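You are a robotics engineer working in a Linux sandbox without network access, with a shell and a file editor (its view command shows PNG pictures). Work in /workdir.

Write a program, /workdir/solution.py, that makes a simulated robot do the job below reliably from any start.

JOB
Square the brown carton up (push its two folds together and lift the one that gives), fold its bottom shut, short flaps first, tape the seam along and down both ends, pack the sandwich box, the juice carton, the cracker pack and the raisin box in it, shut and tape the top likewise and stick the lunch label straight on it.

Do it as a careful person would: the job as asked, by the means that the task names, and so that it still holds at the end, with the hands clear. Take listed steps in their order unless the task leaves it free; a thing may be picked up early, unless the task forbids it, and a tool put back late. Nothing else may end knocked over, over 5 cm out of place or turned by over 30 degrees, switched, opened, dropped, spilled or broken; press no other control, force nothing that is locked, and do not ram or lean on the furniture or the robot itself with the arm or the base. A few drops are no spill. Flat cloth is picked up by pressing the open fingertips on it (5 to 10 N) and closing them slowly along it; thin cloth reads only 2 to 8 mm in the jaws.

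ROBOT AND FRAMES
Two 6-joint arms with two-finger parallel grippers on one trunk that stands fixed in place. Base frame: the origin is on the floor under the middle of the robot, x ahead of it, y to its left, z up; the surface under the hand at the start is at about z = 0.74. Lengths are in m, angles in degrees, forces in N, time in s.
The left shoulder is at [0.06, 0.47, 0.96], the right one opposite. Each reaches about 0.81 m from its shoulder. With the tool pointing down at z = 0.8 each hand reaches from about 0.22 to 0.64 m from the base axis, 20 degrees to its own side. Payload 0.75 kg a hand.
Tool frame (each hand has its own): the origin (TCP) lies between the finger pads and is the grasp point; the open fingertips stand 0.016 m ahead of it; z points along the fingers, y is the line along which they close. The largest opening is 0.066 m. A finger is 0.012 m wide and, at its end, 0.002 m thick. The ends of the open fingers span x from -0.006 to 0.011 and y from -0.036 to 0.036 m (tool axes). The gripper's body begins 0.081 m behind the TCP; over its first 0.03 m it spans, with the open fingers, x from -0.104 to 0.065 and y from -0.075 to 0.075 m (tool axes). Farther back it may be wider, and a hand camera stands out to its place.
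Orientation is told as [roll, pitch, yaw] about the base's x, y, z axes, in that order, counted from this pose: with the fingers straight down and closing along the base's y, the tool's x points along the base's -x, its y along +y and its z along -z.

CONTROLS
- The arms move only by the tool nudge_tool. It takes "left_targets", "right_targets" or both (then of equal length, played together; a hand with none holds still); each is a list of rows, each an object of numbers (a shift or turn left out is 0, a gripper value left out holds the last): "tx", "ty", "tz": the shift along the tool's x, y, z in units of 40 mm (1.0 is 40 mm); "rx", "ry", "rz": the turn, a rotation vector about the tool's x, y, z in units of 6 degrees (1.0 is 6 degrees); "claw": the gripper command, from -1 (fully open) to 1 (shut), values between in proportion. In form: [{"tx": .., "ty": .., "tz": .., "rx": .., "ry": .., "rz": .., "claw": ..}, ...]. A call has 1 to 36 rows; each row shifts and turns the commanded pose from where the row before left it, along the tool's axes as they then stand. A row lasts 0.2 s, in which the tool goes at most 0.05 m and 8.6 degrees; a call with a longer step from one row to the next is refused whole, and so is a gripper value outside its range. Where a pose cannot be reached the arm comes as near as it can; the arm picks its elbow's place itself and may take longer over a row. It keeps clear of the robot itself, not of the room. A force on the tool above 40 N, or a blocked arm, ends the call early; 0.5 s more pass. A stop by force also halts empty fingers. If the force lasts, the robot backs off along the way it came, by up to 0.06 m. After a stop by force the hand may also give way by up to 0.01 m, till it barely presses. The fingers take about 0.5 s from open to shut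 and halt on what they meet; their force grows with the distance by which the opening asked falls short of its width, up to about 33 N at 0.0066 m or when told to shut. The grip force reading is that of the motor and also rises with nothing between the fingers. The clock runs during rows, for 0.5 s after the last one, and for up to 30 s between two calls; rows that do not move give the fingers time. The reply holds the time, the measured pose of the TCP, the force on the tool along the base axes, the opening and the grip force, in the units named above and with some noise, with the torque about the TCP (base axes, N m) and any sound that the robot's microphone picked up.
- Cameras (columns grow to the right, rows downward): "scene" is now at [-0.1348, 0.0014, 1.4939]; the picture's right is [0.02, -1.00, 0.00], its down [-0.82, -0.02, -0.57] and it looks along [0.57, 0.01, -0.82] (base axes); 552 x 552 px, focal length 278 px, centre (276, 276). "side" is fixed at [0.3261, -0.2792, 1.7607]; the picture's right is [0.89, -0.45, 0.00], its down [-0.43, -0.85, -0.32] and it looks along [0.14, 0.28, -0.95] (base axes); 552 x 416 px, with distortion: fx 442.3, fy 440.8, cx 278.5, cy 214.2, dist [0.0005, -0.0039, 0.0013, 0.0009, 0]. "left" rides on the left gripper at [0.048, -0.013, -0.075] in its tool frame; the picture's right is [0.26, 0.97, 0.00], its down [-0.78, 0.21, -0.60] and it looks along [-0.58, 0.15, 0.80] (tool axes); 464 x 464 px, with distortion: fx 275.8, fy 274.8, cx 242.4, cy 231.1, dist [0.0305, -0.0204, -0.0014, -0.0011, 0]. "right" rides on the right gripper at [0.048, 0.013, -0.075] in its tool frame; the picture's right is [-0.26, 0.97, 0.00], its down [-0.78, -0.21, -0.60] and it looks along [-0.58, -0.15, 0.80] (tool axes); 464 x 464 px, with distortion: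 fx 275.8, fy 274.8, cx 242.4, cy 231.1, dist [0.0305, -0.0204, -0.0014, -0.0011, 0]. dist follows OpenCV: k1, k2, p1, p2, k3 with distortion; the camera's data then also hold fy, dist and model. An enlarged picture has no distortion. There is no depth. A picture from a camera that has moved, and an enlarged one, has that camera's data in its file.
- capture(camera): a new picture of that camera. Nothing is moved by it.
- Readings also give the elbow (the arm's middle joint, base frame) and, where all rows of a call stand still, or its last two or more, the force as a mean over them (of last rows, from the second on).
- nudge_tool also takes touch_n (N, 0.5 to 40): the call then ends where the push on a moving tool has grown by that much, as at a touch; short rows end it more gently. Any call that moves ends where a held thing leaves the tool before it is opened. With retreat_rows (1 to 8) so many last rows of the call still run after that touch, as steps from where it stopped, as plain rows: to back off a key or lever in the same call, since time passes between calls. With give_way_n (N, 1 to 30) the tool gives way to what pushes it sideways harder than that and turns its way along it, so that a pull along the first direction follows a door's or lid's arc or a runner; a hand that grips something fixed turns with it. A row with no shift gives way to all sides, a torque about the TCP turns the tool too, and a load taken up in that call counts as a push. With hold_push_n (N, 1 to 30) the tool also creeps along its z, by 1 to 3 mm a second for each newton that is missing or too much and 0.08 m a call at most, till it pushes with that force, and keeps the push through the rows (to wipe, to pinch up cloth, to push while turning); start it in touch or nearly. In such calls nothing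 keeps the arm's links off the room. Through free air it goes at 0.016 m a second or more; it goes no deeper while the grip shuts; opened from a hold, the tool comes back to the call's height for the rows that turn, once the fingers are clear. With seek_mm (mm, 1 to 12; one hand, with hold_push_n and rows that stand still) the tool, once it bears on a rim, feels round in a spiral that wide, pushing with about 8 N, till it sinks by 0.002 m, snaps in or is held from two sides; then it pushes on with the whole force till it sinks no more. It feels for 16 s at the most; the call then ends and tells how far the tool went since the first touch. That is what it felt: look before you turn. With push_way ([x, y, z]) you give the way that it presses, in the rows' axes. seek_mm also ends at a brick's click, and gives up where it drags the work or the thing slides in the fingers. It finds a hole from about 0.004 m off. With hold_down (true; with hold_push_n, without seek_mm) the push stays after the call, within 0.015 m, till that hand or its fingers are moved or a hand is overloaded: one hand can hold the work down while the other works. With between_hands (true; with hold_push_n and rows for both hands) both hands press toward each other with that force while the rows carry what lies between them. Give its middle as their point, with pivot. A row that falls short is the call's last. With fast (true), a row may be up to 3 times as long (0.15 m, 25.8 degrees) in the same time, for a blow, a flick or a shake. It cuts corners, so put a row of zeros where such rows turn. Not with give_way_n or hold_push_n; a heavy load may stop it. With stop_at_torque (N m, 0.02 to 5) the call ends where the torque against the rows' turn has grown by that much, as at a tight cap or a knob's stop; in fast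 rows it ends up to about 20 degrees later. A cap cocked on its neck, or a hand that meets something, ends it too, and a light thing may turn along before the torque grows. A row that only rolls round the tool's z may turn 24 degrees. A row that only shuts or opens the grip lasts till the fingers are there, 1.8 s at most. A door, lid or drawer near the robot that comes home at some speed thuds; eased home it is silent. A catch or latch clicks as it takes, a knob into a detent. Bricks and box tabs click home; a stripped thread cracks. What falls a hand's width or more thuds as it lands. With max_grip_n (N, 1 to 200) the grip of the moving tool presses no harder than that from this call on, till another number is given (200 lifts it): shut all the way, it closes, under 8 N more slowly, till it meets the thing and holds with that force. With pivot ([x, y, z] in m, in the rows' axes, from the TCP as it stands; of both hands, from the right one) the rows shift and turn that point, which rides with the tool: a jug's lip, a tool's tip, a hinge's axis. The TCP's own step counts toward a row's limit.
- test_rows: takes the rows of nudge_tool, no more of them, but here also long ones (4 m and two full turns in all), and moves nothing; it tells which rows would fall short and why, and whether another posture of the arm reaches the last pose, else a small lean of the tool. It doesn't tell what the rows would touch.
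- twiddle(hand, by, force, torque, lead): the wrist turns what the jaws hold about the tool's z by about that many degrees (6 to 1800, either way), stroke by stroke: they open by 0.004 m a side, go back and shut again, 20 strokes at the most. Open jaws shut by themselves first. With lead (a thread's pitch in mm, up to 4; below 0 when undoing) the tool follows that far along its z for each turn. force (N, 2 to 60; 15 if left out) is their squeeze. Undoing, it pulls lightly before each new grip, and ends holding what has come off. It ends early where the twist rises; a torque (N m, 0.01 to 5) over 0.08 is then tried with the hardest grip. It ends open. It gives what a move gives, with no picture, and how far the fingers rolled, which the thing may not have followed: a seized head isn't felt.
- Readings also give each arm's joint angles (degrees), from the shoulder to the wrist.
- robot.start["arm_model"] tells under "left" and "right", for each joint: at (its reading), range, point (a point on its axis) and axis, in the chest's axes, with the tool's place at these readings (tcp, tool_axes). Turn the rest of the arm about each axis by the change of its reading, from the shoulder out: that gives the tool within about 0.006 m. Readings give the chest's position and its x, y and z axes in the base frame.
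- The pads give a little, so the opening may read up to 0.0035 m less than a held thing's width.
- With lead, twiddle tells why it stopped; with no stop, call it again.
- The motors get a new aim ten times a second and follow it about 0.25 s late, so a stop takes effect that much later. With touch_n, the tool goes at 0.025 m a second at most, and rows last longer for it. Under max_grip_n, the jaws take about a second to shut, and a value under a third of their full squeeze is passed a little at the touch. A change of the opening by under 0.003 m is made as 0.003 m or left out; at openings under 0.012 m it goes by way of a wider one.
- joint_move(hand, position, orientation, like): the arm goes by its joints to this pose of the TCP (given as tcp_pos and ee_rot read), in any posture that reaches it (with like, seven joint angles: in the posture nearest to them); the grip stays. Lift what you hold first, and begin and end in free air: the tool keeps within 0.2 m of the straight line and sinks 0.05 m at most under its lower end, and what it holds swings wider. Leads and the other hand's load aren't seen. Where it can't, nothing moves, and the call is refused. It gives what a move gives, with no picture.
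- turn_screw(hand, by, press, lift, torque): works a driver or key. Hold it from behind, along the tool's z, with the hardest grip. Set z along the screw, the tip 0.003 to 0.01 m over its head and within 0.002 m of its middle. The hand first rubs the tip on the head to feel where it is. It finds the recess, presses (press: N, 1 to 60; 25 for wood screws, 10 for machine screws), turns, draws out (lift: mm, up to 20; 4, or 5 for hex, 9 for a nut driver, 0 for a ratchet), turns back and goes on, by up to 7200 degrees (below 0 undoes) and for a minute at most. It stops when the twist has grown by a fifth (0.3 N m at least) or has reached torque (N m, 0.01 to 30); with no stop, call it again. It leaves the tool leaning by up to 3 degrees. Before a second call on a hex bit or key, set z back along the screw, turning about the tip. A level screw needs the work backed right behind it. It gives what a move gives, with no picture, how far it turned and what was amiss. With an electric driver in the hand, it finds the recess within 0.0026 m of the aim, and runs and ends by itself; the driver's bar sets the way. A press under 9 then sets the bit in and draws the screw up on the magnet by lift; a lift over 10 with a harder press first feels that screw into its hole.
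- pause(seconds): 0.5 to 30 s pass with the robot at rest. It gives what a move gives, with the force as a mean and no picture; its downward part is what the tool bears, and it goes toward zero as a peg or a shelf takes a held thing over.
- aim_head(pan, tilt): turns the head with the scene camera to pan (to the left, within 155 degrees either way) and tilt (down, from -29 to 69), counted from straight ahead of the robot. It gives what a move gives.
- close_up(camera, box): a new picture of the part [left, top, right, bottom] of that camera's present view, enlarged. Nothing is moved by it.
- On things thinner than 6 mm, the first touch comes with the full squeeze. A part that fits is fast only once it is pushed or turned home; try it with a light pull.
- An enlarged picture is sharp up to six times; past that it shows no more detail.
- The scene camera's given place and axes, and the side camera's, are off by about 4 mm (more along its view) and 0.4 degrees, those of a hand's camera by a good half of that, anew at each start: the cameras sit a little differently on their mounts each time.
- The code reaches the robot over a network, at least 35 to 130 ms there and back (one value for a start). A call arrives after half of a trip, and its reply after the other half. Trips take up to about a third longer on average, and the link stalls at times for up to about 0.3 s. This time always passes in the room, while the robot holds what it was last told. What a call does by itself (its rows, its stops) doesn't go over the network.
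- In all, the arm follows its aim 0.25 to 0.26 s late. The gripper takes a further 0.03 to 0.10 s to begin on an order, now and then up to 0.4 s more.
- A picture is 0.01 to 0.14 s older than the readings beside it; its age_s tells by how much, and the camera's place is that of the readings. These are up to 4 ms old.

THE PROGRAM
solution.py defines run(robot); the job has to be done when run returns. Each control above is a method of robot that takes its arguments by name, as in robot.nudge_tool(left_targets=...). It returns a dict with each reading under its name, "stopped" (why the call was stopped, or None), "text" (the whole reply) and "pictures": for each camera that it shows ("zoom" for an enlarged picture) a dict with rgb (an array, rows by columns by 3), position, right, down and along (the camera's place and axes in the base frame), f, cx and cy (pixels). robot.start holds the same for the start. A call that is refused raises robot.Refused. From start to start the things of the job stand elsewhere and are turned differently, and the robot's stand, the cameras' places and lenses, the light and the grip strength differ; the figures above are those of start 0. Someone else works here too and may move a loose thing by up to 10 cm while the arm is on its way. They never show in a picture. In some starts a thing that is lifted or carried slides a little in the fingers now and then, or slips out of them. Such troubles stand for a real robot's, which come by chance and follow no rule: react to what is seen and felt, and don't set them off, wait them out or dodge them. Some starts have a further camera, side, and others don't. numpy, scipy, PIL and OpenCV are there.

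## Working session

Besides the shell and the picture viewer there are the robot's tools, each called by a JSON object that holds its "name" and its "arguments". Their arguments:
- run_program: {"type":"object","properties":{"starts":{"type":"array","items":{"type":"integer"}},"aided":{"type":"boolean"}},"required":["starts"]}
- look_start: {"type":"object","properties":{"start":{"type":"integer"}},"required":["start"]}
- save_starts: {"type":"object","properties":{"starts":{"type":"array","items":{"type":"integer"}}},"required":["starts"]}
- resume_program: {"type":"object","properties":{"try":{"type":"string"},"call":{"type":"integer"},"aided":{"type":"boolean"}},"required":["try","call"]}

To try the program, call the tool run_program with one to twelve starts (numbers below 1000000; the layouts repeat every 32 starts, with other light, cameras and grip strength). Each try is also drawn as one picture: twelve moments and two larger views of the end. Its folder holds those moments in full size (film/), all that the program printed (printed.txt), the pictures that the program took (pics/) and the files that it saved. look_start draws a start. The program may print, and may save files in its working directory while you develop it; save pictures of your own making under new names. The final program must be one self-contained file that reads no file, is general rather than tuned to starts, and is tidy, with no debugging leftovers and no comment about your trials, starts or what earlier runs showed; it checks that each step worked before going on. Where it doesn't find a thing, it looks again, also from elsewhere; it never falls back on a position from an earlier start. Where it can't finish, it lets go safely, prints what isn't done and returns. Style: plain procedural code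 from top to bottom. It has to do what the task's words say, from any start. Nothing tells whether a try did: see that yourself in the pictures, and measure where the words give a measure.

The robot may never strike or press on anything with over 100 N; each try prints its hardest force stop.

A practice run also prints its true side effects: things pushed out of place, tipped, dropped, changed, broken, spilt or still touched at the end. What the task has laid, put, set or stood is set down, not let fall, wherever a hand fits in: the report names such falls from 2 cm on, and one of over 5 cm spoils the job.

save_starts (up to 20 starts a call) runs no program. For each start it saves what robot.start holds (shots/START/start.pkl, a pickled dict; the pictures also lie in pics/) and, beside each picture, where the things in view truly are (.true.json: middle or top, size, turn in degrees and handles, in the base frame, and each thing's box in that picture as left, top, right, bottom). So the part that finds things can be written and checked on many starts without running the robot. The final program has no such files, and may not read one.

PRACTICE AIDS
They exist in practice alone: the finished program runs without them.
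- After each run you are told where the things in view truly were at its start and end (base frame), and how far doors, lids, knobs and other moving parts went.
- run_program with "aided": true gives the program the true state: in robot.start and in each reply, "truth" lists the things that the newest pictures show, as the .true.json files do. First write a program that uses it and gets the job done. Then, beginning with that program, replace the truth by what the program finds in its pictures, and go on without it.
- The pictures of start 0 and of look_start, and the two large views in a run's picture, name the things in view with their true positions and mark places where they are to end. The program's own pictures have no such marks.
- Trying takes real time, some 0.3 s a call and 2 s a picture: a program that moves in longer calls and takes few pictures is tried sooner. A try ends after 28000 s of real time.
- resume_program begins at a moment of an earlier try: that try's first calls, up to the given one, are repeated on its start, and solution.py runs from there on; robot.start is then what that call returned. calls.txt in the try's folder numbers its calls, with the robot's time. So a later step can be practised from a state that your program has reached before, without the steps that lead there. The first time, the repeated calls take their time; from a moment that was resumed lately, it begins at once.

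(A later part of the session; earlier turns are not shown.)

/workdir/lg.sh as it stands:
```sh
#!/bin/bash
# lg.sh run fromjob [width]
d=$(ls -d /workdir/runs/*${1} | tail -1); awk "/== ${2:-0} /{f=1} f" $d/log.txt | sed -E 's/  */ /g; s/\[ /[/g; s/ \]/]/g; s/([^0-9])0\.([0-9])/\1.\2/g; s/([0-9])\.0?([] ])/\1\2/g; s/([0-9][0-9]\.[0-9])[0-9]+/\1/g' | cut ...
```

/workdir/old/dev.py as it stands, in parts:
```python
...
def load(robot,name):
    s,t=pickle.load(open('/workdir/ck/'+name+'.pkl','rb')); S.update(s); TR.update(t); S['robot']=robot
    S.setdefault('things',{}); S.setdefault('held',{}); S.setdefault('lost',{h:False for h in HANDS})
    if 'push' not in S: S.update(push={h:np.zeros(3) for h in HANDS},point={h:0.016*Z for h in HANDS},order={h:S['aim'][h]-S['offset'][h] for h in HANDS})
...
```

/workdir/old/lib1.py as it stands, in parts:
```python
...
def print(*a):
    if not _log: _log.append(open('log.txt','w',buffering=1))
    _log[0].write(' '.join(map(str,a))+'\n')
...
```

```bash
cd /workdir && cat src/00_base.py
```

```text
"""Square up, tape, pack, shut and label a lunch carton with two arms."""
from contextlib import suppress
from itertools import product

import cv2
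import numpy as np
from scipy.ndimage import map_coordinates
from scipy.spatial.transform import Rotation

X, Y, Z = np.eye(3)
TABLE = 0.74
HANDS = ("left", "right")
SIDE = {"left": -1, "right": 1}
S = {}  # what the program knows: readings, commands, calibration


class Trouble(Exception):
    """A step cannot be done."""


# ---------------------------------------------------------------- geometry

def sind(a):
    return np.sin(np.radians(a))


def cosd(a):
    return np.cos(np.radians(a))


def atand(y, x):
    return np.degrees(np.arctan2(y, x))


def wrap(a, period=360):
    return (a + period / 2) % period - period / 2


def norm(v):
    return float(np.linalg.norm(v))


def unit(v):
    return np.asarray(v, float) / norm(v)


def vec(*v):
    return np.array(v, float)


def rx(a):
    c, s = cosd(a), sind(a)
    return np.array([[1, 0, 0], [0, c, -s], [0, s, c]])


def ry(a):
    c, s = cosd(a), sind(a)
    return np.array([[c, 0, s], [0, 1, 0], [-s, 0, c]])


def rz(a):
    c, s = cosd(a), sind(a)
    return np.array([[c, -s, 0], [s, c, 0], [0, 0, 1]])


def turn(vector):
    return Rotation.from_rotvec(vector, degrees=True).as_matrix()


def rotvec(R):
    return Rotation.from_matrix(R).as_rotvec(degrees=True)


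def heading(azimuth, tilt=90):
    """A direction at this azimuth, tilted this far from straight down."""
    return vec(cosd(azimuth) * sind(tilt), sind(azimuth) * sind(tilt), -cosd(tilt))


def axes(z, x=None, y=None):
    """Tool axes with the fingers along z, and x or y as near as can be to the given one."""
    z = unit(z)
    if y is not None:
        x = np.cross(y, z)
    x = unit(x - z * np.dot(x, z))
    return np.column_stack([x, np.cross(z, x), z])


def tip_at(point, R):
    """The tool pose that has the fingertips at this point."""
    return point - 0.016 * R[:, 2], R


def blend(a, b, t):
    return a[0] + (b[0] - a[0]) * t, a[1] @ turn(rotvec(a[1].T @ b[1]) * t)


def compose(a, b):
    return a[0] + a[1] @ b[0], a[1] @ b[1]


def inverse(a):
    return -a[1].T @ a[0], a[1].T


def shifted(pose, by):
    return pose[0] + by, pose[1]


# -------------------------------------------------------------- kinematics

DOWN = np.diag([-1.0, 1.0, -1.0])
Q_LOW = vec(-175, -104, 2, -175, -105, -175)
Q_HIGH = vec(175, 70, 178, 175, 126, 175)
UPPER_ARM = vec(0.05955, 0, 0.3)
FOREARM, HAND = 0.3, 0.1997
SAG = vec(0, 0.11, 0.09, 0.5, 0.2, 0.5)  # degrees per N m of the arm's own weight
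GIVE = vec(0.76, 0.22, 0.24, 0.65, 0.2, 5.5)  # degrees per N m from outside
FRICTION = vec(0.08, 0.66, 0.4, 0.14, 0.18, 0.12)  # degrees by which a moving joint trails


def shoulder(hand):
    return vec(0.06, -0.47 * SIDE[hand], 0.96)


def bearing(hand, point):
    d = point - shoulder(hand)
    return atand(d[1], d[0])


def links(hand, q):
    """The joints' axes and places, and the tool's pose."""
    s = SIDE[hand]
    waist = rz(s * q[0])
    upper = waist @ ry(q[1])
    fore = upper @ ry(q[2])
    fork = fore @ rz(s * q[3])
    R = fork @ ry(q[4]) @ rz(s * q[5])
    top = shoulder(hand)
    elbow = top + upper @ UPPER_ARM
    wrist = elbow + FOREARM * fore[:, 2]
    axis = np.array([s * Z, waist[:, 1], waist[:, 1], s * fore[:, 2], fork[:, 1], s * R[:, 2]])
    return axis, np.array([top, top, elbow, wrist, wrist, wrist]), (wrist + HAND * R[:, 2], R)


def forward(hand, q):
    return links(hand, q)[2]


def arm_angles(hand, wrist):
    """The first three joint angles that put the wrist here, or as near as the arm reaches."""
    d, upper = wrist - shoulder(hand), norm(UPPER_ARM)
    c = np.clip((d @ d - upper ** 2 - FOREARM ** 2) / (2 * upper * FOREARM), -1, 1)
    bend, crook = np.degrees(np.arccos(c)), atand(UPPER_ARM[0], UPPER_ARM[2])
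    lift = atand(np.hypot(d[0], d[1]), d[2]) - atand(FOREARM * sind(bend), upper + FOREARM * c) - crook
    return vec(SIDE[hand] * atand(d[1], d[0]), lift, bend + crook)


def postures(hand, pose, margin=0.0):
    """The sets of joint angles that reach this pose."""
    s, wrist = SIDE[hand], pose[0] - HAND * pose[1][:, 2]
    if norm(wrist - shoulder(hand)) > norm(UPPER_ARM) + FOREARM:
        return []
    arm = arm_angles(hand, wrist)
    M = (rz(s * arm[0]) @ ry(arm[1] + arm[2])).T @ pose[1]
    pitch = np.degrees(np.arccos(np.clip(M[2, 2], -1, 1)))
    both = [vec(*arm, s * atand(f * M[1, 2], f * M[0, 2]), f * pitch, s * atand(f * M[2, 1], -f * M[2, 0])) for f in (1, -1)]
    return [q for q in both if np.all(q > Q_LOW + margin) and np.all(q < Q_HIGH - margin)]


def nearest_posture(hand, pose, like):
    found = postures(hand, pose)
    if not found:
        raise Trouble(f"the {hand} hand cannot reach {np.round(pose[0], 3)}")
    return min(found, key=lambda q: np.abs(q - like).sum())


def ease(hand, poses, pitch=1):
    """The posture from which the arm best follows these poses, and how many degrees it has to spare.

    A wrist that is pitched to the same side as `pitch` is preferred.
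    """
    best = (None, -90)
    for first in postures(hand, poses[0]):
        way = [first]
        for pose in poses[1:]:
            way += sorted(postures(hand, pose), key=lambda q: np.abs(q - way[-1]).sum())[:1]
        if len(way) == len(poses):
            way = np.array(way)
            jump = np.abs(np.diff(way, axis=0)).max(initial=0)
            spare = min((way - Q_LOW).min(), (Q_HIGH - way).min(), np.abs(way[:, 4]).min() - 10, way[:, 2].min() - 20, 70 - jump)
            spare = min(spare, 25 if first[4] * pitch > 0 else 18) - np.abs(way[:, [3, 5]]).mean() / 20
            best = max(best, (first, spare), key=lambda b: b[1])
    return best


def droop(hand, q):
    """How far the joints give way under the arm's weight and its load."""
    axis, at, (p, R) = links(hand, q)
    top, elbow, wrist = at[1], at[2], at[3]
    masses = [(1, 0.8, top + 0.75 * (elbow - top)), (2, 1.11, elbow + 0.49 * (wrist - elbow)),
              (4, 0.53, wrist + 0.058 * R[:, 2]), (5, 0.59, wrist + R @ vec(-0.024, 0, 0.112))]
    torque = np.zeros(6)
    for last, mass, centre in masses:
        torque[:last + 1] += (np.cross(centre - at, -9.81 * mass * Z) * axis).sum(1)[:last + 1]
    mass, centre = S["load"][hand]
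    outside = np.cross(p + R @ centre - at, -9.81 * mass * Z) - np.cross(p + R @ S["point"][hand] - at, S["push"][hand])
    return SAG * torque + GIVE * (outside * axis).sum(1)


# ------------------------------------------------------------------ motion

def call(name, **arguments):
    try:
        reply = getattr(S["robot"], name)(**arguments)
    except S["robot"].Refused as refusal:
        raise stop(str(refusal))
    if "left_tcp_pos" in reply:
        S["reading"] = reply
    return reply


def read_joints(hand):
    return np.delete(S["reading"][hand + "_joint angles"], 2)


def read_pose(hand):
    r = S["reading"]
    return np.array(r[hand + "_tcp_pos"]), Rotation.from_euler("xyz", r[hand + "_ee_rot"], degrees=True).as_matrix() @ DOWN


def corrected(hand, q, pose, offset):
    """A pose as read, put right by the offsets of the joints."""
    return compose(compose(forward(hand, q + offset), inverse(forward(hand, q))), pose)


def pose_of(hand):
    """Where the tool truly is."""
    return corrected(hand, read_joints(hand), read_pose(hand), S["offset"][hand])


def aim_of(hand):
    """Where the tool was last meant to be."""
    return forward(hand, S["aim"][hand])


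def width_of(hand):
    return S["reading"][hand + "_gripper_width"]


def force_on(hand):
    return np.array(S["reading"][hand + "_ft_force"])


def begin(robot):
    S.clear()
    S.update(robot=robot, reading=robot.start, aim={}, sent={}, lean={}, load={}, push={}, point={}, order={}, lost={},
             offset={}, mount={}, head=np.zeros(6), things={}, at={}, held={}, holding=None, without={}, drags=0, done=[], doubts=[])
    for hand in HANDS:
        S["offset"][hand], S["mount"][hand] = np.zeros(6), np.zeros(6)
        S["load"][hand], S["point"][hand] = (0.0, np.zeros(3)), 0.016 * Z
        take_stock(hand)


def take_stock(hand):
    """Start afresh from where the arm has come to rest."""
    S["aim"][hand] = read_joints(hand) + S["offset"][hand]
    S["sent"][hand], S["lean"][hand], S["push"][hand] = read_pose(hand), np.zeros(6), np.zeros(3)
    S["order"][hand], S["lost"][hand] = read_joints(hand), True


def command_for(hand, q):
    """The joint command that brings the arm truly to q, against sag and friction."""
    order = q - S["offset"][hand] - droop(hand, q)
    S["lean"][hand] = np.clip(S["lean"][hand] + (order - S["order"][hand]) / 0.15, -1, 1)
    S["aim"][hand], S["order"][hand] = q, order
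    return np.clip(order + FRICTION * S["lean"][hand], Q_LOW + 0.2, Q_HIGH - 0.2)


def swing(hand, q):
    """Go by the joints; this also tells the arm its command anew after a stop."""
    order = command_for(hand, q)
    p, R = forward(hand, order)
    angles = Rotation.from_matrix(R @ DOWN).as_euler("xyz", degrees=True)
    reply = call("joint_move", hand=hand, position=p.tolist(), orientation=angles.tolist(),
                 like=np.insert(order, 2, 0).tolist())
    S["sent"][hand], S["lost"][hand] = (p, R), False
    if reply["stopped"]:
        raise stop(reply["stopped"])


def stop(why):
    for hand in HANDS:
        take_stock(hand)
        if "left the tool" in why:
            let_go(hand)
    return Trouble(f"a move was cut short ({why.split(';')[0]})")


def wake(hand):
    if S["lost"][hand]:
        with suppress(Trouble):
            swing(hand, S["aim"][hand])


def row_count(a, b, speed, spin):
    return int(np.ceil(max(norm(b[0] - a[0]) / speed, norm(rotvec(a[1].T @ b[1])) / spin) / 0.2 - 1e-6))


def move(left=None, right=None, speed=0.12, spin=32, rest=0, grip=None, push=None, least=1, **options):
    """Take one hand or both through these poses on straight lines, pushing with the given forces."""
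    ways = {h: [w] if isinstance(w, tuple) else list(w) for h, w in zip(HANDS, (left, right)) if w is not None}
    for h in ways:
        wake(h)
    steps = {h: [] for h in ways}
    last = {h: aim_of(h) for h in ways}
    for goals in zip(*ways.values()):
        n = max([least] + [row_count(last[h], g, speed, spin) for h, g in zip(ways, goals)])
        for h, g in zip(ways, goals):
            steps[h] += [blend(last[h], g, (k + 1) / n) for k in range(n)]
            last[h] = g
    joints, orders = {}, {}
    for h in ways:
        joints[h] = [S["aim"][h]]
        for pose in steps[h]:
            joints[h].append(nearest_posture(h, pose, joints[h][-1]))
    for h in ways:
        orders[h] = []
        pushes = np.linspace(S["push"][h], (push or {}).get(h, S["push"][h]), len(joints[h]))
        for q, S["push"][h] in zip(joints[h][1:], pushes[1:]):
            orders[h].append(forward(h, command_for(h, q)))
        orders[h] += orders[h][-1:] * rest
    play(orders, grip or {}, options)


def play(orders, grip, options):
    lines = {h: [S["sent"][h]] for h in orders}
    for goals in zip(*orders.values()):
        n = max([1] + [row_count(lines[h][-1], g, 0.24, 42) for h, g in zip(orders, goals)])
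        for h, g in zip(orders, goals):
            lines[h] += [blend(lines[h][-1], g, (k + 1) / n) for k in range(n)]
    total = len(next(iter(lines.values()))) - 1
    for first in range(0, total, 36):
        parts = {h: line[first:first + 37] for h, line in lines.items()}
        targets = {h + "_targets": [as_row(a, b, grip.get(h)) for a, b in zip(part, part[1:])] for h, part in parts.items()}
        reply = call("nudge_tool", **targets, **options)
        if reply["stopped"] or "out of reach" in reply["text"]:
            raise stop(reply["stopped"] or "out of reach")
        for h, part in parts.items():
            S["sent"][h] = part[-1]


def as_row(a, b, opening):
    units = np.r_[a[1].T @ (b[0] - a[0]) / 0.04, rotvec(a[1].T @ b[1]) / 6]
    row = dict(zip(("tx", "ty", "tz", "rx", "ry", "rz"), units.tolist()))
    if opening is not None:
        row["claw"] = float(np.clip(1 - 2 * opening / 0.066, -1, 1))
    return row


def go(hand, way, grip=None, push=None, **options):
    move(**{hand: way}, grip=None if grip is None else {hand: grip}, push=None if push is None else {hand: push}, **options)


def step(hand, by, **options):
    go(hand, shifted(aim_of(hand), by), **options)


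def check_free(hand, limit):
    """Make sure that nothing has held this hand up on its way down."""
    if (pose_of(hand)[0] - aim_of(hand)[0])[2] > limit:
        raise Trouble(f"the {hand} hand has met something")


def jaws(hand, opening, rows=3, **options):
    """Open or shut the fingers to this width; returns the width they have come to."""
    reply = call("nudge_tool", **{hand + "_targets": [as_row(S["sent"][hand], S["sent"][hand], opening)] * rows}, **options)
    if reply["stopped"]:
        raise stop(reply["stopped"])
    return width_of(hand)


# ------------------------------------------------------ ways through free air

CORNERS = np.array([[i, j, k] for i in (0, 1) for j in (0, 1) for k in (0, 1)], float)
GRIPPER = np.vstack([np.linspace(a, b, 4) * (1, s, 1) for s in (-1, 1) for a, b in (
    ((0, 0, 16), (20, 20, -50)), ((0, 36, 16), (20, 55, -50)), ((0, 36, 16), (-20, 55, -50)), ((20, 76, -74), (20, 10, -74)),
    ((-20, 76, -74), (-20, 10, -74)), ((20, 76, -98), (-20, 76, -98)), ((65, 24, -70), (65, 24, -90)),
    ((-50, 22, -110), (-104, 22, -96)), ((-113, 22, -120), (-60, 22, -137)), ((35, 35, -110), (35, 35, -205)),
    ((-35, 35, -110), (-35, 35, -205)))]) / 1000
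HAND_BOXES = np.array([((0, 0, -30), (20, 50, 46)), ((0, 0, -86), (20, 76, 12)), ((-24, 0, -103), (89, 24, 34)), ((0, 0, -155), (35, 35, 50))]) / 1000
FURNITURE = [((vec(0, 0, TABLE - 1), np.eye(3)), vec(2, 2, 1))]
DECK = vec(0.19, 0, 0.835)  # the front edge of the robot's deck
BODY = [((vec(*middle), np.eye(3)), vec(*half)) for middle, half in (  # the robot's deck, its mast and the feet of its arms
    (DECK - (1, 0, 1), (1, 2, 1)), ((-0.2, 0, 1.2), (0.08, 0.06, 0.4)),
    ((0.06, -0.47, 0.83), (0.11, 0.09, 0.085)), ((0.06, 0.47, 0.83), (0.11, 0.09, 0.085)))]
HOME = {h: vec(0.22, -0.42 * SIDE[h], 1.24) for h in HANDS}  # a place for the wrist that is clear of everything


def placed(pose, points):
    return pose[0] + points @ pose[1].T


def lattice(low, high, spacing=0.03):
    """Points all over a box."""
    lines = [np.unique(np.linspace(a, b, int((b - a) / spacing) + 2)) for a, b in zip(low, high)]
    return np.stack(np.meshgrid(*lines), -1).reshape(-1, 3)


def footprint(x, half):
    """Points all over a rectangle, deep enough in the table to tell how far it overlaps a thing."""
    return placed((vec(x[0], x[1], TABLE - 0.1), rz(x[2])), lattice((-half[0], -half[1], 0), (*half, 0), 0.014))


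def mark(name, pose, low, high):
    """Note a box that the arms have to keep clear of, in the axes of this pose; it reaches down to the floor."""
    low = (*low[:2], -TABLE)
    S["things"][name] = (compose(pose, (np.add(low, high) / 2, np.eye(3))), np.subtract(high, low) / 2)


def take_up(hand, name, points, load=(0.0, np.zeros(3))):
    """Note that this hand holds a thing that takes up these points in the tool's axes."""
    S["holding"], S["held"], S["load"][hand], S["taken at"] = name, {hand: points}, load, aim_of(hand)
    S["things"].pop(name, None)


def let_go(hand):
    S["holding"], S["held"], S["load"][hand] = None, {}, (0.0, np.zeros(3))


def gap_to(points, boxes):
    """The least distance of the points from these boxes, each given by its pose and half sides."""
    middles, turns, halves = (np.array(part) for part in zip(*[(p, R, half) for (p, R), half in boxes]))
    out = np.abs((points - middles[:, None]) @ turns) - halves[:, None]
    return (np.linalg.norm(np.maximum(out, 0), axis=2) + np.minimum(out.max(2), 0)).min()


def arm_boxes(hand):
    _, at, (p, R) = links(hand, S["aim"][hand])
    forearm = ((at[2] + at[3]) / 2, axes(at[3] - at[2], x=Z)), vec(0.035, 0.035, 0.17)
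    return [((p + R @ middle, R), half) for middle, half in HAND_BOXES] + [forearm]


def obstacles(hand):
    """The boxes that this hand keeps clear of: the room, the robot's body and its other arm."""
    return FURNITURE + BODY + list(S["things"].values()) + arm_boxes(HANDS[hand == "left"])


def clearance(hand, q, boxes):
    _, at, pose = links(hand, q)
    forearm = np.linspace(at[2], at[3], 5) - 0.035 * Z
    return gap_to(np.vstack([placed(pose, GRIPPER), placed(pose, S["held"].get(hand, GRIPPER[:1])), forearm]), boxes)


def wrist_of(hand, q):
    return links(hand, q)[1][3]


def leg(hand, a, b):
    """Postures on the way from a to b, the wrist on a straight line and its joints turning evenly."""
    first, last = wrist_of(hand, a), wrist_of(hand, b)
    count = int(max(np.abs(b - a).max() / 7, norm(last - first) / 0.035)) + 1
    return [np.r_[arm_angles(hand, first + (last - first) * t), (a + (b - a) * t)[3:]] for t in np.arange(1, count + 1) / count]


def route(hand, start, end):
    """The shortest chain of legs that keeps clear of the things, by way of raised postures where needed."""
    stops, boxes = [start, end], obstacles(hand)
    for q in (start, end):
        out = [wrist_of(hand, q) - shoulder(hand) + up * Z for up in (0.06, 0.12, 0.2)]
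        wrists = [shoulder(hand) + d * min(1, 0.53 / norm(d)) for d in out] + [HOME[hand]]
        stops += [np.r_[arm_angles(hand, w), q[3:]] for w in wrists]
    gaps = [clearance(hand, q, boxes) for q in stops]
    queue, done = [(0, 0, [])], set()
    while True:
        queue.sort(key=lambda entry: entry[0])
        cost, at, legs = queue.pop(0)
        if at == 1:
            return legs
        if at in done:
            continue
        done.add(at)
        for to in set(range(len(stops))) - done:
            way = leg(hand, stops[at], stops[to])
            need = min(0.03, gaps[at] - 0.003 if at == 0 else 1, gaps[to] - 0.003 if to == 1 else 1)
            short = max(0, need - min(clearance(hand, q, boxes) for q in way))
            queue.append((cost + len(way) + 2 + 10000 * short, to, legs + way))


def travel(hand, end, grip=None):
    """Go through free air to this posture; the wrist passes its stretched posture only at home, by its joints."""
    wake(hand)
    S["push"][hand] = np.zeros(3)
    if S["aim"][hand][4] * end[4] < 0:
        before, after = (np.r_[arm_angles(hand, HOME[hand]), 0, s * 22 * np.sign(end[4]), end[5]] for s in (-1, 1))
        travel(hand, before, grip)
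        swing(hand, after)
    play({hand: [forward(hand, command_for(hand, q)) for q in route(hand, S["aim"][hand], end)]}, {hand: grip}, {})


def approach(hand, poses, grip=None):
    """Travel to the first of these poses, in the posture from which the arm best follows the rest."""
    q = ease(hand, poses, S["aim"][hand][4])[0]
    if q is None:
        raise Trouble(f"the {hand} hand cannot reach {np.round(poses[-1][0], 3)}")
    travel(hand, q, grip)


def park(*hands):
    for hand in hands:
        home = np.r_[arm_angles(hand, HOME[hand]), 0, 100, 0]
        if np.abs(S["aim"][hand] - home).max() > 5:
            travel(hand, home)


def lack(room, wanted):
    """A penalty for having less room than wanted; it grows steeply where hardly any is left."""
    return (max(0.0, wanted - room) ** 2 + 100 * max(0.0, 0.3 * wanted - room) ** 2) * 1e4


def crowding(points, wanted=0.02, but=("carton",)):
    """A penalty for points that come near the things, but for those named."""
    return lack(gap_to(points, [box for name, box in S["things"].items() if name not in but]), wanted)


def strain(hand, poses, but=("carton",)):
    """A penalty for poses at the limits of the arm, or with little room round the hand."""
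    stretch = max(norm(p - HAND * R[:, 2] - shoulder(hand)) for p, R in poses)
    points = np.vstack([placed(pose, GRIPPER) for pose in poses])
    room = crowding(points, 0.02, but) + lack(gap_to(points, BODY), 0.02)
    return lack(0.575 - stretch, 0.05) + lack(ease(hand, poses)[1] / 1000, 0.005) + room
```

```bash
cd /workdir && grep -n "out of reach" runs/101_start102/log.txt | cut -c1-500; sed -n 1,60p dev.py; cat src/80_run.py
```

```text
25:[97] left hand out of reach, approached as far as the arm can: row 9 (row 9: the arm can't take that pose from this posture; short by 0.003 m and 2.0 degre
26:[97] TROUBLE a move was cut short (out of reach)
33:[118] left hand out of reach, approached as far as the arm can: row 10 (row 10: the arm can't take that pose from this posture; short by 0.003 m and 2.0 deg
34:[118] TROUBLE a move was cut short (out of reach)
40:[139] left hand out of reach, approached as far as the arm can: row 10 (row 10: the arm can't take that pose from this posture; short by 0.005 m and 2.0 deg
41:[139] TROUBLE a move was cut short (out of reach)


# ---- development helpers
import pickle, json, time, traceback, warnings, os
warnings.filterwarnings('ignore')
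np.set_printoptions(precision=3, suppress=True, linewidth=200)
class Abort(Exception): pass
TIMING=False; PATIENCE=100
_log=[]; TR={}; RESUME=None; UNTIL=None; WATCH=('down','laid')
def note(*a):
    if not _log: _log.append(open('log.txt','w',buffering=1))
    _log[0].write(f"[{S.get('n',0)}] "+' '.join(f'{v:.3f}' if isinstance(v,(float,np.floating)) else str(v) for v in a)+'\n')
_call=call
def call(name,**k):
    S['n']=S.get('n',0)+1
    t0=time.time(); c0=S['reading'].get('clock',0)
    try: r=_call(name,**k)
    except Trouble:
        if time.time()-t0>200: note('SLOW broken',name); raise Abort()
        raise
    dt,ds=time.time()-t0,r.get('clock',c0)-c0
    if TIMING: note('   ',name,f'real {dt:.1f} sim {ds:.1f}')
    if dt>45 and dt>20*ds:
        note('SLOW',name,round(dt),round(ds,1)); S['slow']=S.get('slow',0)+dt
        if S['slow']>PATIENCE: raise Abort()
    _truth(r)
    if r.get('stopped'): note('STOP',r['stopped'][:130])
    for line in r.get('text','').split('\n'):
        if 'out of reach' in line or 'sound' in line or 'heard' in line or 'microphone' in line: note(line[:150])
    if name in('nudge_tool','pause','joint_move'): S.setdefault('rec',[]).append((S['n'],dict(S['sent']),dict(S['aim']),{k:v for k,v in r.items() if k not in('text','pictures','truth')}))
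    for c,p in (r.get('pictures') or {}).items():
        if name in('close_up','capture'): S.setdefault('pics',{})[S['n']]=(dict({k:v for k,v in p.items() if k!='rgb'},cam=c),r.get('truth'),{h:read_joints(h) for h in HANDS})
    return r
def _truth(r):
    t=r.get('truth')
    if t:
        for x in (t['things'] if isinstance(t,dict) else t): TR[x['name'].replace('brown carton ','')]=dict(x,n=S.get('n',0))
def st(*hs):
    for h in hs or HANDS:
        p,R=pose_of(h); a=aim_of(h)
        note(f" {h[0]} p{p.round(3)} d{((p-a[0])*1000).round(1)} a{norm(rotvec(R.T@a[1])):.1f} F{force_on(h)} w{width_of(h)} q{np.round(read_joints(h)).astype(int)}")
def tr():
    if 'brown carton' not in TR: return ''
    c=TR['brown carton']; n=max(x['n'] for x in TR.values())
    s=' '.join(f"{''.join(w[0] for w in k.split())}={t['now']:.0f}" for k,t in sorted(TR.items()) if 'now' in t and t['n']>=n and abs(t['now'])>0.9 and k not in('back wall',))
    m=(vec(*c['centre'])+TR['back wall']['centre'])/2 if 'back wall' in TR else vec(*c['centre'])
    return f"| m{m} y{c.get('yaw')} t{c.get('tilt')} {s}"
def watch(tag):
    if WATCH is True or tag in WATCH:
        head_picture(vec(*S['carton'][:2],0.84),0.22); note(' ',tag,tr(),'F',force_on('left').round(),force_on('right').round())
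def seen(cam,fits):
    fits=sorted(fits,key=lambda f:-f[0]); l,stance,x=fits[0]; rival=[round(l-f[0]) for f in fits if f[1]!=stance][:1]
    note('seen',stance,x[:2],x[2:].round().astype(int),round(mismatch(cam,carton_shape(stance,x)),2),*rival,tr())
def gun_truth(t,Rguess):
    c=vec(*t['centre']); d=unit(vec(*t['handles'][0])-c); zg=Rguess[:,2]; zg=unit(zg-d*(zg@d)); d0=unit(vec(-0.093,-0.017,0))
    return c,np.column_stack([d,np.cross(zg,d),zg])@np.column_stack([d0,np.cross(Z,d0),Z]).T
def wg(tag):
    if not(WATCH is True or tag in WATCH): return
    head_picture(vec(*S['carton'][:2],0.9),0.3); t=TR['red tape gun']; tool=pose_of('right'); g=gun_truth(t,tool[1]@hanging()[1]); h=compose(inverse(tool),g)
    f=TR['brown carton']; R=rz(wrap(f['yaw']+28,180)-28); m=vec(*f['centre']); m=m+R[:,1]*0.077*np.sign((vec(*S['carton'][:2],0)-m)@R[:,1]); gc=compose(inverse((m+LID*Z,R)),g)


# ------------------------------------------------------------------ the job

def withdraw():
    """After a mishap: free both hands, raise them, and put the tape gun back."""
    if S["holding"] not in (None, "label"):
        hand = next(iter(S["held"]))
        if width_of(hand) < 0.008:
            let_go(hand)
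    for hand in HANDS:
        S["point"][hand] = 0.016 * Z
        with suppress(Trouble):
            wake(hand)
            if hand not in S["held"]:
                jaws(hand, min(width_of(hand) + 0.015, 0.066), max_grip_n=200)
            step(hand, 0.05 * Z - 0.02 * aim_of(hand)[1][:, 2], push=0 * Z, speed=0.06)
    if S["holding"] == "gun":
        lay_gun()
    park(*HANDS)


def put_back():
    """Set down what is still held, where it was taken from."""
    for hand in list(S["held"]):
        approach(hand, [shifted(S["taken at"], 0.07 * Z), S["taken at"]])
        go(hand, S["taken at"], speed=0.05)
        jaws(hand, min(width_of(hand) + 0.02, 0.066))
        let_go(hand)


def see_to(step_of_job, *arguments):
    """Repeat a step till it is seen to be done; each round looks first and acts only if it has to."""
    why = "it does not come out right"
    for _ in range(8):
        try:
            if step_of_job(*arguments):
                return
        except Trouble as trouble:
            why = trouble
            note("TROUBLE", trouble)
            print(f"Starting the step anew, since {trouble}.")
            with suppress(Trouble):
                withdraw()
    raise Trouble(why)


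def get_ready():
    if "carton" not in S:
        calibrate()
    survey()
    return True


JOB = [("find the things", get_ready),
       ("square the carton up", square_up),
       ("stand it bottom up", stand_bottom_up),
       ("fold the short bottom flaps", fold_short_flaps, "bottom up"),
       ("turn it for taping", turn_for_taping, "bottom up"),
       ("fold the long bottom flaps", fold_long_flaps, "bottom up"),
       ("tape the bottom", tape_seam, "bottom up"),
       ("lay it on its end", lay_on_end),
       ("stand it upright", stand_upright),
       *[("pack the " + name, pack, name) for name in PACKS],
       ("fold the short top flaps", fold_short_flaps, "upright"),
       ("turn it for taping", turn_for_taping, "upright"),
       ("fold the long top flaps", fold_long_flaps, "upright"),
       ("tape the top", tape_seam, "upright"),
       ("stick the label on", stick_label)]


def run(robot):
    begin(robot)
    for k, (_, *step_of_job) in enumerate(JOB):
        try:
            see_to(*step_of_job)
        except Trouble as trouble:
            with suppress(Trouble):
                put_back()
                withdraw()
            print(f"Stopped, since {trouble}. Not done:", "; ".join(name for name, *_ in JOB[k:]))
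            return
    print("The carton is packed, taped and labelled" + "".join("; but " + doubt for doubt in S["doubts"]) + ".")
```

```bash
cd /workdir && ./lg.sh 101_start132 12 260 | head -30; ls runs/101_start102 runs/101_start102/film
```

```text
[349] == 12 pack raisin box t=689 cpu=49
[350] seen upright [.356 .053] [78 -2 0 1 1 -2] .010 | m[.353 .053 .792] y-102 t90 btf=-1 lw=88
[351] inside raisin box .000
[352] grasps .875
[355] pack [0 3 0] .000 .648
[358] STOP stopped in row 1 (left hand): the force on the tool passed its limit at 48 N (the readings are from after the stop); the commanded
[358] TROUBLE a move was cut short (stopped in row 1 (left hand): the force on the tool passed its limit at 48 N (the readings are from after the stop))
[367] seen upright [.356 .053] [78 -2 0 1 1 -2] .010 | m[.353 .053 .792] y-102 t90 btf=-1 lw=88
[368] inside raisin box .000
[369] grasps .923
[372] pack [0 -.5 0] 1.125 .366
[375] width .041
[379] confirm [0 0 0] 0
[381] l p[.394 .045 .806] d[-.5 -.2 1.2] a.2 F[.6 -1.2 2.9] w.041 q[58 38 88 -31 40 72]
[385] seen upright [.356 .053] [78 -2 0 1 1 -2] .010 | m[.353 .053 .792] y-102 t90 btf=-1 lw=88
[386] inside raisin box .475
[386] == 13 fold_short_flaps upright t=747 cpu=54
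[387] seen upright [.356 .053] [78 -2 0 1 1 -2] .010 | m[.353 .053 .792] y-102 t90 btf=-1 lw=88
[390] confirm [0 0 0] 0
[397] seen upright [.356 .053] [-102 -2 76 71 -3 1] .000 | m[.353 .053 .792] y-102 t90 btf=-1 ltf=74 lw=88
[397] == 14 turn_for_taping upright t=781 cpu=56
[398] seen upright [.356 .053] [-102 -2 76 71 -3 1] .000 | m[.353 .053 .792] y-102 t90 btf=-1 ltf=74 lw=88
[398] here 334040.2
[398] place [.35 -.05 -28] .240
[398] place [0 0] .000
[401] confirm [-1 -1 0] 63
[403] flap .003
[408] seen upright [.354 -.052] [-30 -1 73 74 0 0] .000 | m[.352 -.052 .792] y-30 t90 
[408] here .573
[408] == 15 fold_long_flaps upright t=803 cpu=58
runs/101_start102:
calls.txt
ck0.pkl
ck1.pkl
film
film.png
log.txt
pics
printed.txt
rec.pkl
solution.py

runs/101_start102/film:
00_0s.png
01_16s.png
02_51s.png
03_76s.png
04_95s.png
05_122s.png
06_150s.png
07_189s.png
08_222s.png
09_260s.png
10_329s.png
11_372s.png
```

```bash
cd /workdir && sed -n 352,362p runs/101_start132/calls.txt | cut -c1-300; cat src/60_pack.py
```

```text
352 691.5 s close_up
353 695.8 s nudge_tool
354 697.0 s nudge_tool
355 697.1 s capture
356 698.0 s nudge_tool
357 699.2 s nudge_tool
358 700.3 s nudge_tool
359 701.7 s joint_move
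360 703.1 s nudge_tool
361 704.9 s nudge_tool
362 705.8 s joint_move


# ------------------------------------------------------------------ packing

# Per pack: its place along and across the carton and the height it rests at; how far from its middle it is held;
# the lean of the fingers on it, and its own tilt lengthwise and sideways as it is set down.
STOWAGE = {"sandwich box": (0.056, -0.002, 0.008, 0.045, 20, 8, 20), "juice carton": (-0.056, -0.003, 0.008, 0.042, 24, 8, -20),
           "cracker pack": (0, -0.008, 0.008, 0.034, 24, 8, 0), "raisin box": (0, -0.03, 0.036, 0.017, 24, 4, 0)}


def pack_grasp(name, offset, lean, tilt=0):
    """The tool in the axes of a pack whose y runs along it."""
    height = max(0, PACKS[name][1][2] / 2 - 0.014)
    return tip_at(vec(0, -offset, height), ry(tilt) @ axes(-cosd(lean) * Z - sind(lean) * Y, x=Y))


def stowing_way(carton, name):
    along, across, rest, offset, lean, tilt, roll = STOWAGE[name]
    corners, way = (CORNERS - 0.5) * PACKS[name][1][[1, 0, 2]], []
    for out, leaned, height in ((0.5, 0.5, 0.198), (0.5, 0.5, rest + 0.1), (0.9, 1, rest + 0.04), (1, 1, rest + 0.012), (1, 1, rest)):
        R = ry(-roll * leaned) @ rx(-tilt)
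        middle = vec(along * out, across, TABLE - ON_BOTTOM + height - (corners @ R[2]).min())
        way.append(compose(carton, compose((middle, R), pack_grasp(name, offset, lean))))
    return way


def easiest_grasp(name, pose, kinds=None):
    """The effort, and the tool in the pack's axes, of the best of these kinds of grasp, or of those fit for stowing it."""
    def effort(grasp):
        tool = compose(pose, grasp)
        room = crowding(placed(tool, GRIPPER), 0.004, (name, "tray"))
        awkward = norm(rotvec(tool[1].T @ axes(0.4 * X - Z, x=-X))) / 100 + 8 * abs(grasp[1][2, 1])
        return strain("left", [shifted(tool, 0.06 * Z), tool], (*PACKS, "tray")) + room + awkward

    kinds = kinds or [(*STOWAGE[name][3:5], tilt) for tilt in ((0, -15, 15) if name == "raisin box" else (0,))]
    grasp = min((compose((0 * Z, rz(yaw)), pack_grasp(name, *kind)) for yaw in (90, -90) for kind in kinds), key=effort)
    return effort(grasp), grasp


def look_for_pack(name):
    last = S["at"][name][0]

    def find(cam):
        return find_pack(cam, name, last, 0.03) or find_pack(cam, name, last, 0.14) or find_pack(cam, name, vec(0.38, 0.2), 0.34)

    note_pack(name, seek(name, find, "left", last, 0.2))
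    return S["at"][name]


def take_pack(name, grasp):
    sides, pose = PACKS[name][1], S["at"][name]
    tool = compose(pose, grasp)
    approach("left", [shifted(tool, 0.06 * Z), tool], grip=0.066)
    go("left", shifted(tool, 0.03 * Z), speed=0.07)
    cam = hand_picture("left")
    weights, solid = pack_weights(cam, name, pose[0]), block(0 * X, sides)
    near = settle(cam, [(weights, solid)], pose)
    note("pack", (near[0] - pose[0]) * 1000, numbers_of(near)[2] - numbers_of(pose)[2], share(cam, weights, placed(near, solid)))
    if norm(near[0] - pose[0]) > 0.025 or share(cam, weights, placed(near, solid)) < 0.25:
        raise Trouble(f"the {name} has been moved")
    tool = compose(near, grasp)
    go("left", shifted(tool, 0.025 * Z), grip=min(sides[1] + 0.018, 0.066), speed=0.05)
    go("left", tool, speed=0.06)
    width = jaws("left", 0, 4)
    note("width", width)
    if not sides[2] - 0.006 < width < sides[1] + 0.005:
        raise Trouble(f"the fingers have missed the {name}")
    take_up("left", name, placed(inverse(grasp), lattice(-sides / 2, sides / 2)))
    step("left", 0.03 * Z, speed=0.05)
    step("left", 0.05 * Z)


def bring_nearer(name):
    """Take a pack that lies awkwardly in whatever way is easiest, and set it down on a free place."""
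    sides, offset = PACKS[name][1], STOWAGE[name][3]
    grasp = easiest_grasp(name, S["at"][name], [(s * offset / 2, lean) for s in (-1, 0, 1) for lean in (5, 20, 35, 50)])[1]

    def cost(x):
        pose, ground = lying(x, TABLE + sides[2] / 2), footprint(x, sides[:2] / 2)
        room = crowding(ground, 0.02, (name,)) + lack(ground[:, 0].min() - S["edge"], 0.03) + lack(S["left edge"] - ground[:, 1].max(), 0)
        return 4 * room + strain("left", [compose(pose, grasp)], (name,)) + easiest_grasp(name, pose)[0]

    spots = [vec(x, y, yaw) for x in (0.3, 0.37, 0.44, 0.51) for y in (0.12, 0.2, 0.28, 0.36, 0.44) for yaw in range(0, 360, 45)]
    pose = lying(best_place(cost, min(spots, key=cost), (0.02, 0.02, 10)), TABLE + sides[2] / 2)
    take_pack(name, grasp)
    tool = compose(pose, grasp)
    approach("left", [shifted(tool, 0.07 * Z), tool])
    go("left", tool, speed=0.06)
    jaws("left", 0.066)
    let_go("left")
    note_pack(name, pose)
    step("left", 0.07 * Z)


def share_inside(cam, carton, name):
    """How much of the pack's colour shows in the open carton, against the size of the pack's top."""
    length, breadth, _ = PACKS[name][1]
    inside = placed(carton, block(-0.01 * Z, (0.2, 0.14, 0.06)))
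    return under(cam, colour(cam, PACKS[name][0]), inside)[0] / under(cam, colour(cam, "red"), placed(carton, block(0 * Z, (breadth, length, 0))))[1]


def pack(name):
    carton = see_standing("upright", 75)
    if S["holding"] != name:
        inside = share_inside(head_picture(carton[0], 0.16), carton, name)
        note("inside", name, inside)
        if inside > S["without"].setdefault(name, inside) + 0.1 and name not in S["things"]:
            return True
        effort, grasp = easiest_grasp(name, look_for_pack(name))
        note("grasps", effort)
        if effort > 20:
            return bring_nearer(name)
        take_pack(name, grasp)
    way = stowing_way(carton, name)
    approach("left", way)
    confirm_carton()
    go("left", way[1:3], speed=0.08)
    go("left", way[3:], speed=0.04)
    watch("stowed")
    st("left")
    jaws("left", width_of("left") + 0.01)
    let_go("left")
    go("left", [shifted(way[3], 0.01 * Z), way[2], way[1], shifted(way[1], 0.07 * Z)], speed=0.08)


# ---------------------------------------------------------------- labelling

LABEL_ACROSS = -0.02


def on_label(along, across, height, pitch):
    return tip_at(vec(along, across, height), axes(cosd(pitch) * X - sind(pitch) * Z, x=Y))


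def labelling_way(carton):
    """The label's free end is set down first, and then the hand sinks till that end lies flat."""
    stops = ((-0.016, 0.105, 33), (-0.016, 0.075, 33), (-0.022, 0.067, 34), (-0.03, 0.052, 35), (-0.036, 0.039, 36), (-0.038, 0.028, 36))
    return [compose(carton, on_label(along, LABEL_ACROSS, LID + height, pitch)) for along, height, pitch in stops]


def take_label():
    look_for_feeder()
    label = S["at"]["label"]
    a, grasp = label[1][:, 0], compose(label, on_label(-0.046, 0, 0, 33))
    approach("right", [shifted(grasp, 0.05 * Z - 0.03 * a), grasp], grip=0.036)
    go("right", shifted(grasp, 0.02 * Z - 0.03 * a), speed=0.06)
    cam = hand_picture("right")
    near = settle(cam, label_parts(cam), label)
    note("label", (near[0] - label[0]) * 1000, numbers_of(near)[2] - numbers_of(label)[2], share(cam, colour(cam, "green"), placed(near, LABEL_BAND)))
    if norm(near[0] - label[0]) > 0.02 or share(cam, colour(cam, "green"), placed(near, LABEL_BAND)) < 0.3:
        raise Trouble("the label has been moved")
    grasp = compose((near[0], label[1]), on_label(-0.046, 0, 0, 33))
    go("right", [shifted(grasp, -0.025 * a), grasp], speed=0.04)
    jaws("right", 0, 4)
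    take_up("right", "label", lattice((-0.038, -0.06, 0.016), (0.038, 0.06, 0.12)))
    go("right", [shifted(grasp, 0.02 * Z), shifted(grasp, 0.05 * Z - 0.01 * a)], speed=0.03)
    step("right", 0.09 * Z - 0.03 * a, speed=0.05)
    watch("peeled")


def lay_label(carton):
    """A left fingertip presses the middle of the free end on, so that the held end can be drawn off the finger."""
    u, way = carton[1][:, 0], labelling_way(carton)
    down = compose(carton, tip_at(vec(0.04, LABEL_ACROSS - 0.002, LID + 0.003), axes(heading(-85, 50), x=Z)))
    above = shifted(down, 0.04 * Z)
    approach("right", way)
    confirm_carton()
    go("right", way[1], speed=0.04)
    let_go("right")
    go("right", way[2:], speed=0.03)
    approach("left", [above, down], grip=0)
    go("left", down, speed=0.04)
    go("left", down, push=-8 * Z, least=3)
    watch("laid")
    jaws("right", 0.012)
    step("right", -0.03 * u - 0.008 * Z, speed=0.03)
    watch("laid")
    go("left", above, push=0 * Z)
    step("right", 0.05 * Z - 0.02 * u)


def rub_label(label):
    """Smooth the label down with the open fingertips, from its middle to either end."""
    for opening in (0.052, 0.018):
        for end in (-0.052, 0.052):
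            way = [compose(label, tip_at(vec(along, 0, height), axes(sind(28) * X - cosd(28) * Z, x=-X)))
                   for along, height in ((0, 0.03), (0, 0.003), (end, 0.003), (end, 0.03))]
            approach("right", way, grip=opening)
            go("right", way[1], speed=0.05)
            go("right", way[1], push=-8 * Z, least=2)
            go("right", way[2], speed=0.04)
            go("right", way[3], push=0 * Z)
    S["done"].append("rubbing")


def stick_label():
    carton = see_standing("upright", -60)
    top = carton[0] + LID * Z
    label = find_label(head_picture(top, 0.15), top, 0.12, S["carton"][2] + np.arange(-30, 31, 15))
    if label is None:
        if not turn_for_taping("upright", 10):
            return False
        if S["holding"] != "label":
            take_label()
        return lay_label(standing())
    note("label at", numbers_of(compose(inverse(carton), label)), lab())
    if "rubbing" not in S["done"]:
        return rub_label(label)
    if abs(numbers_of(compose(inverse(carton), label))[2]) > 6:
        S["doubts"].append("the label is not quite straight")
    return True
```

```bash
cd /workdir && python3 - <<'E'
import pickle,numpy as np
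np.set_printoptions(precision=3,suppress=True,linewidth=200)
r=pickle.load(open('runs/101_start102/rec.pkl','rb'))
print(type(r), r.keys() if isinstance(r,dict) else len(r))
rec=r['rec'] if isinstance(r,dict) else r[0]
for n,sent,aim,rd in rec:
    if 92<=n<=98 or 116<=n<=118: print(n,'aim',aim['left'].round(1),'read',np.round(rd['left_joint angles'],1),rd['left_tcp_pos'],rd['left_ft_force'], '| R',np.round(rd['right_joint angles'],1),rd['right_tcp_pos'])
E
sed -n 60,140p dev.py | cut -c1-260
```

```text
<class 'tuple'> 3
92 aim [ 54.6  33.  108.3  -4.8  17.1  76. ] read [ 54.6  33.    0.  108.6  -5.3  18.   74. ] [0.3365, 0.0907, 0.7568] [2.7, -4.8, -6.6] | R [ 16.5  29.9   0.  111.2  42.5  36.6 -32.9] [0.4418, -0.2732, 0.7771]
93 aim [ 55.3  34.7 104.7  -5.2  19.1  76.9] read [ 55.   34.5   0.  105.1  -6.   20.1  75. ] [0.3428, 0.0779, 0.7586] [-5.3, 7.6, 2.3] | R [ 18.7  29.8   0.  111.2  42.4  36.2 -30.6] [0.435, -0.2586, 0.7771]
94 aim [ 55.3  34.7 104.7  -5.2  19.1  76.9] read [ 55.3  34.5   0.  104.5  -5.8  20.6  74.8] [0.3423, 0.0746, 0.7603] [-6.9, 22.0, 0.1] | R [ 19.   29.8   0.  111.2  42.4  35.5 -31.1] [0.437, -0.2573, 0.7777]
95 aim [ 55.3  34.7 104.7  -5.2  19.1  76.9] read [ 55.4  34.4   0.  104.3  -5.8  20.7  75.1] [0.3428, 0.0734, 0.7614] [-5.2, 21.1, -5.5] | R [ 19.4  25.2   0.  110.4  38.6  39.  -26.1] [0.4391, -0.2532, 0.8116]
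96 aim [ 55.2  33.7 105.6  -4.3  18.2  76.1] read [ 55.3  34.1   0.  105.7  -4.4  19.1  73.4] [0.3388, 0.0759, 0.7591] [2.7, -1.8, -10.1] | R [ 22.3  20.    0.  109.2  33.7  43.7 -16.5] [0.4296, -0.2359, 0.8519]
97 aim [ 54.3  37.5 109.4 152.2  11.6 -77.4] read [ 55.   36.3   0.  105.9  52.7   4.6  18.5] [0.35, 0.0335, 0.7661] [0.1, 2.4, 0.4] | R [ 28.8  14.6   0.  102.4  27.6  51.8  -2.2] [0.4174, -0.1907, 0.9194]
98 aim [ 55.   36.3 105.9  53.5   3.6  20.2] read [ 54.8  36.4   0.  105.8  53.6   4.6  17.7] [0.3511, 0.0339, 0.7663] [0.1, -0.7, -4.3] | R [ 28.9  14.6   0.  102.3  27.6  51.8  -2.2] [0.4169, -0.1897, 0.9198]
116 aim [57.2 36.6 99.6 -5.8 21.4 79.3] read [ 57.3  36.3   0.  100.   -6.9  22.3  78.2] [0.3409, 0.0488, 0.7637] [-5.3, 8.2, 3.7] | R [ 18.5  19.1   0.  111.2  34.7  44.5 -21.1] [0.4304, -0.262, 0.85]
117 aim [57.2 36.6 99.6 -5.8 21.4 79.3] read [57.5 36.4  0.  99.3 -6.  22.4 77.1] [0.3414, 0.0439, 0.7669] [-1.5, 4.9, -3.6] | R [ 19.4  19.2   0.  111.5  35.1  44.1 -20.9] [0.4264, -0.2563, 0.8484]
118 aim [ 56.4  39.8 103.8 151.4   8.1 -74.8] read [ 57.2  39.1   0.  100.4  40.8   4.2  31.9] [0.3501, 0.0016, 0.7682] [1.7, 0.7, 2.8] | R [ 26.2  12.8   0.  105.6  28.6  51.7  -5.8] [0.4144, -0.2116, 0.9165]
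    f=TR['brown carton']; R=rz(wrap(f['yaw']+28,180)-28); m=vec(*f['centre']); m=m+R[:,1]*0.077*np.sign((vec(*S['carton'][:2],0)-m)@R[:,1]); gc=compose(inverse((m+LID*Z,R)),g)
    note(f" {tag} roller {(placed(gc,ROLLER)*1000).round()} lean {atand(gc[1][0,0],-gc[1][2,0]):.0f} skew {np.degrees(np.arcsin(gc[1][1,0])):.0f} al {atand(h[1][2,0],h[1][0,0]):.0f} side {np.degrees(np.arcsin(h[1][1,0])):.0f} F {(force_on('right')@R).round()} 
def seen_gun(pose):
    g=TR.get('red tape gun')
    if g: note('  gun err',((pose[0]-g['centre'])*1000).round(),'tilt',g['tilt'],round(90-np.degrees(np.arccos(abs(pose[1][2,0])))))
_see_to=see_to
def see_to(f,*a):
    k=S['job']=S.get('job',-1)+1
    if UNTIL is not None and k>=UNTIL: raise Trouble('until')
    pickle.dump(({n:v for n,v in S.items() if n not in('robot','rec','pics')},TR),open(f'ck{k}.pkl','wb'))
    note(f"== {k} {f.__name__} {' '.join(v for v in a if isinstance(v,str))} t={S['reading'].get('clock',0):.0f} cpu={time.process_time():.0f}")
    _see_to(f,*a)
_begin=begin
def begin(robot):
    _begin(robot)
    if RESUME:
        s,t=pickle.load(open(f'/workdir/runs/{RESUME[0]}/ck{RESUME[1]}.pkl','rb')); S.update(s); S.setdefault('without',{}); S.setdefault('done',[]); S.setdefault('doubts',[]); S.setdefault('drags',0); TR.update(t); S['job']-=1
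        del JOB[:RESUME[1]]
_run=run
def run(robot):
    try: _run(robot)
    except Abort: note('abort')
    except Exception: note(traceback.format_exc()[-900:])
    note(f"== end t={S['reading'].get('clock',0):.0f} cpu={time.process_time():.0f}")
    pickle.dump((S.get('rec'),S.get('pics'),(S['head'],S['offset'],S['mount'])),open('rec.pkl','wb'))
_withdraw=withdraw
def withdraw():
    if UNTIL is None or S['job']<UNTIL: _withdraw()
def lab():
    t=TR.get('lunch label'); f=TR['brown carton']; R=rz(wrap(f['yaw']+28,180)-28); m=vec(*f['centre']); m=m+R[:,1]*0.077*np.sign((vec(*S['carton'][:2],0)-m)@R[:,1])
    return f"label {(((vec(*t['centre'])-m)@R)*1000).round()} yaw {wrap(t['yaw']+90-f['yaw'],180)} {t.get('tilt')} {t.get('foot_top_z')} n{t['n']}" if t else ''
_watch=watch
def watch(tag):
    _watch(tag)
    if tag=='laid': note(lab())
def sway(carton,x):
    gun=compose(pose_of('right'),compose(hanging(x[0]),(vec(x[1]+0.009,0,-x[2]-0.003),np.eye(3)))); g2=compose(pose_of('right'),hanging(x[0]))
    note('sway',(placed(compose(inverse(carton),gun),ROLLER)*1000).round(),(placed(compose(inverse(carton),g2),ROLLER)*1000).round()[1])
```

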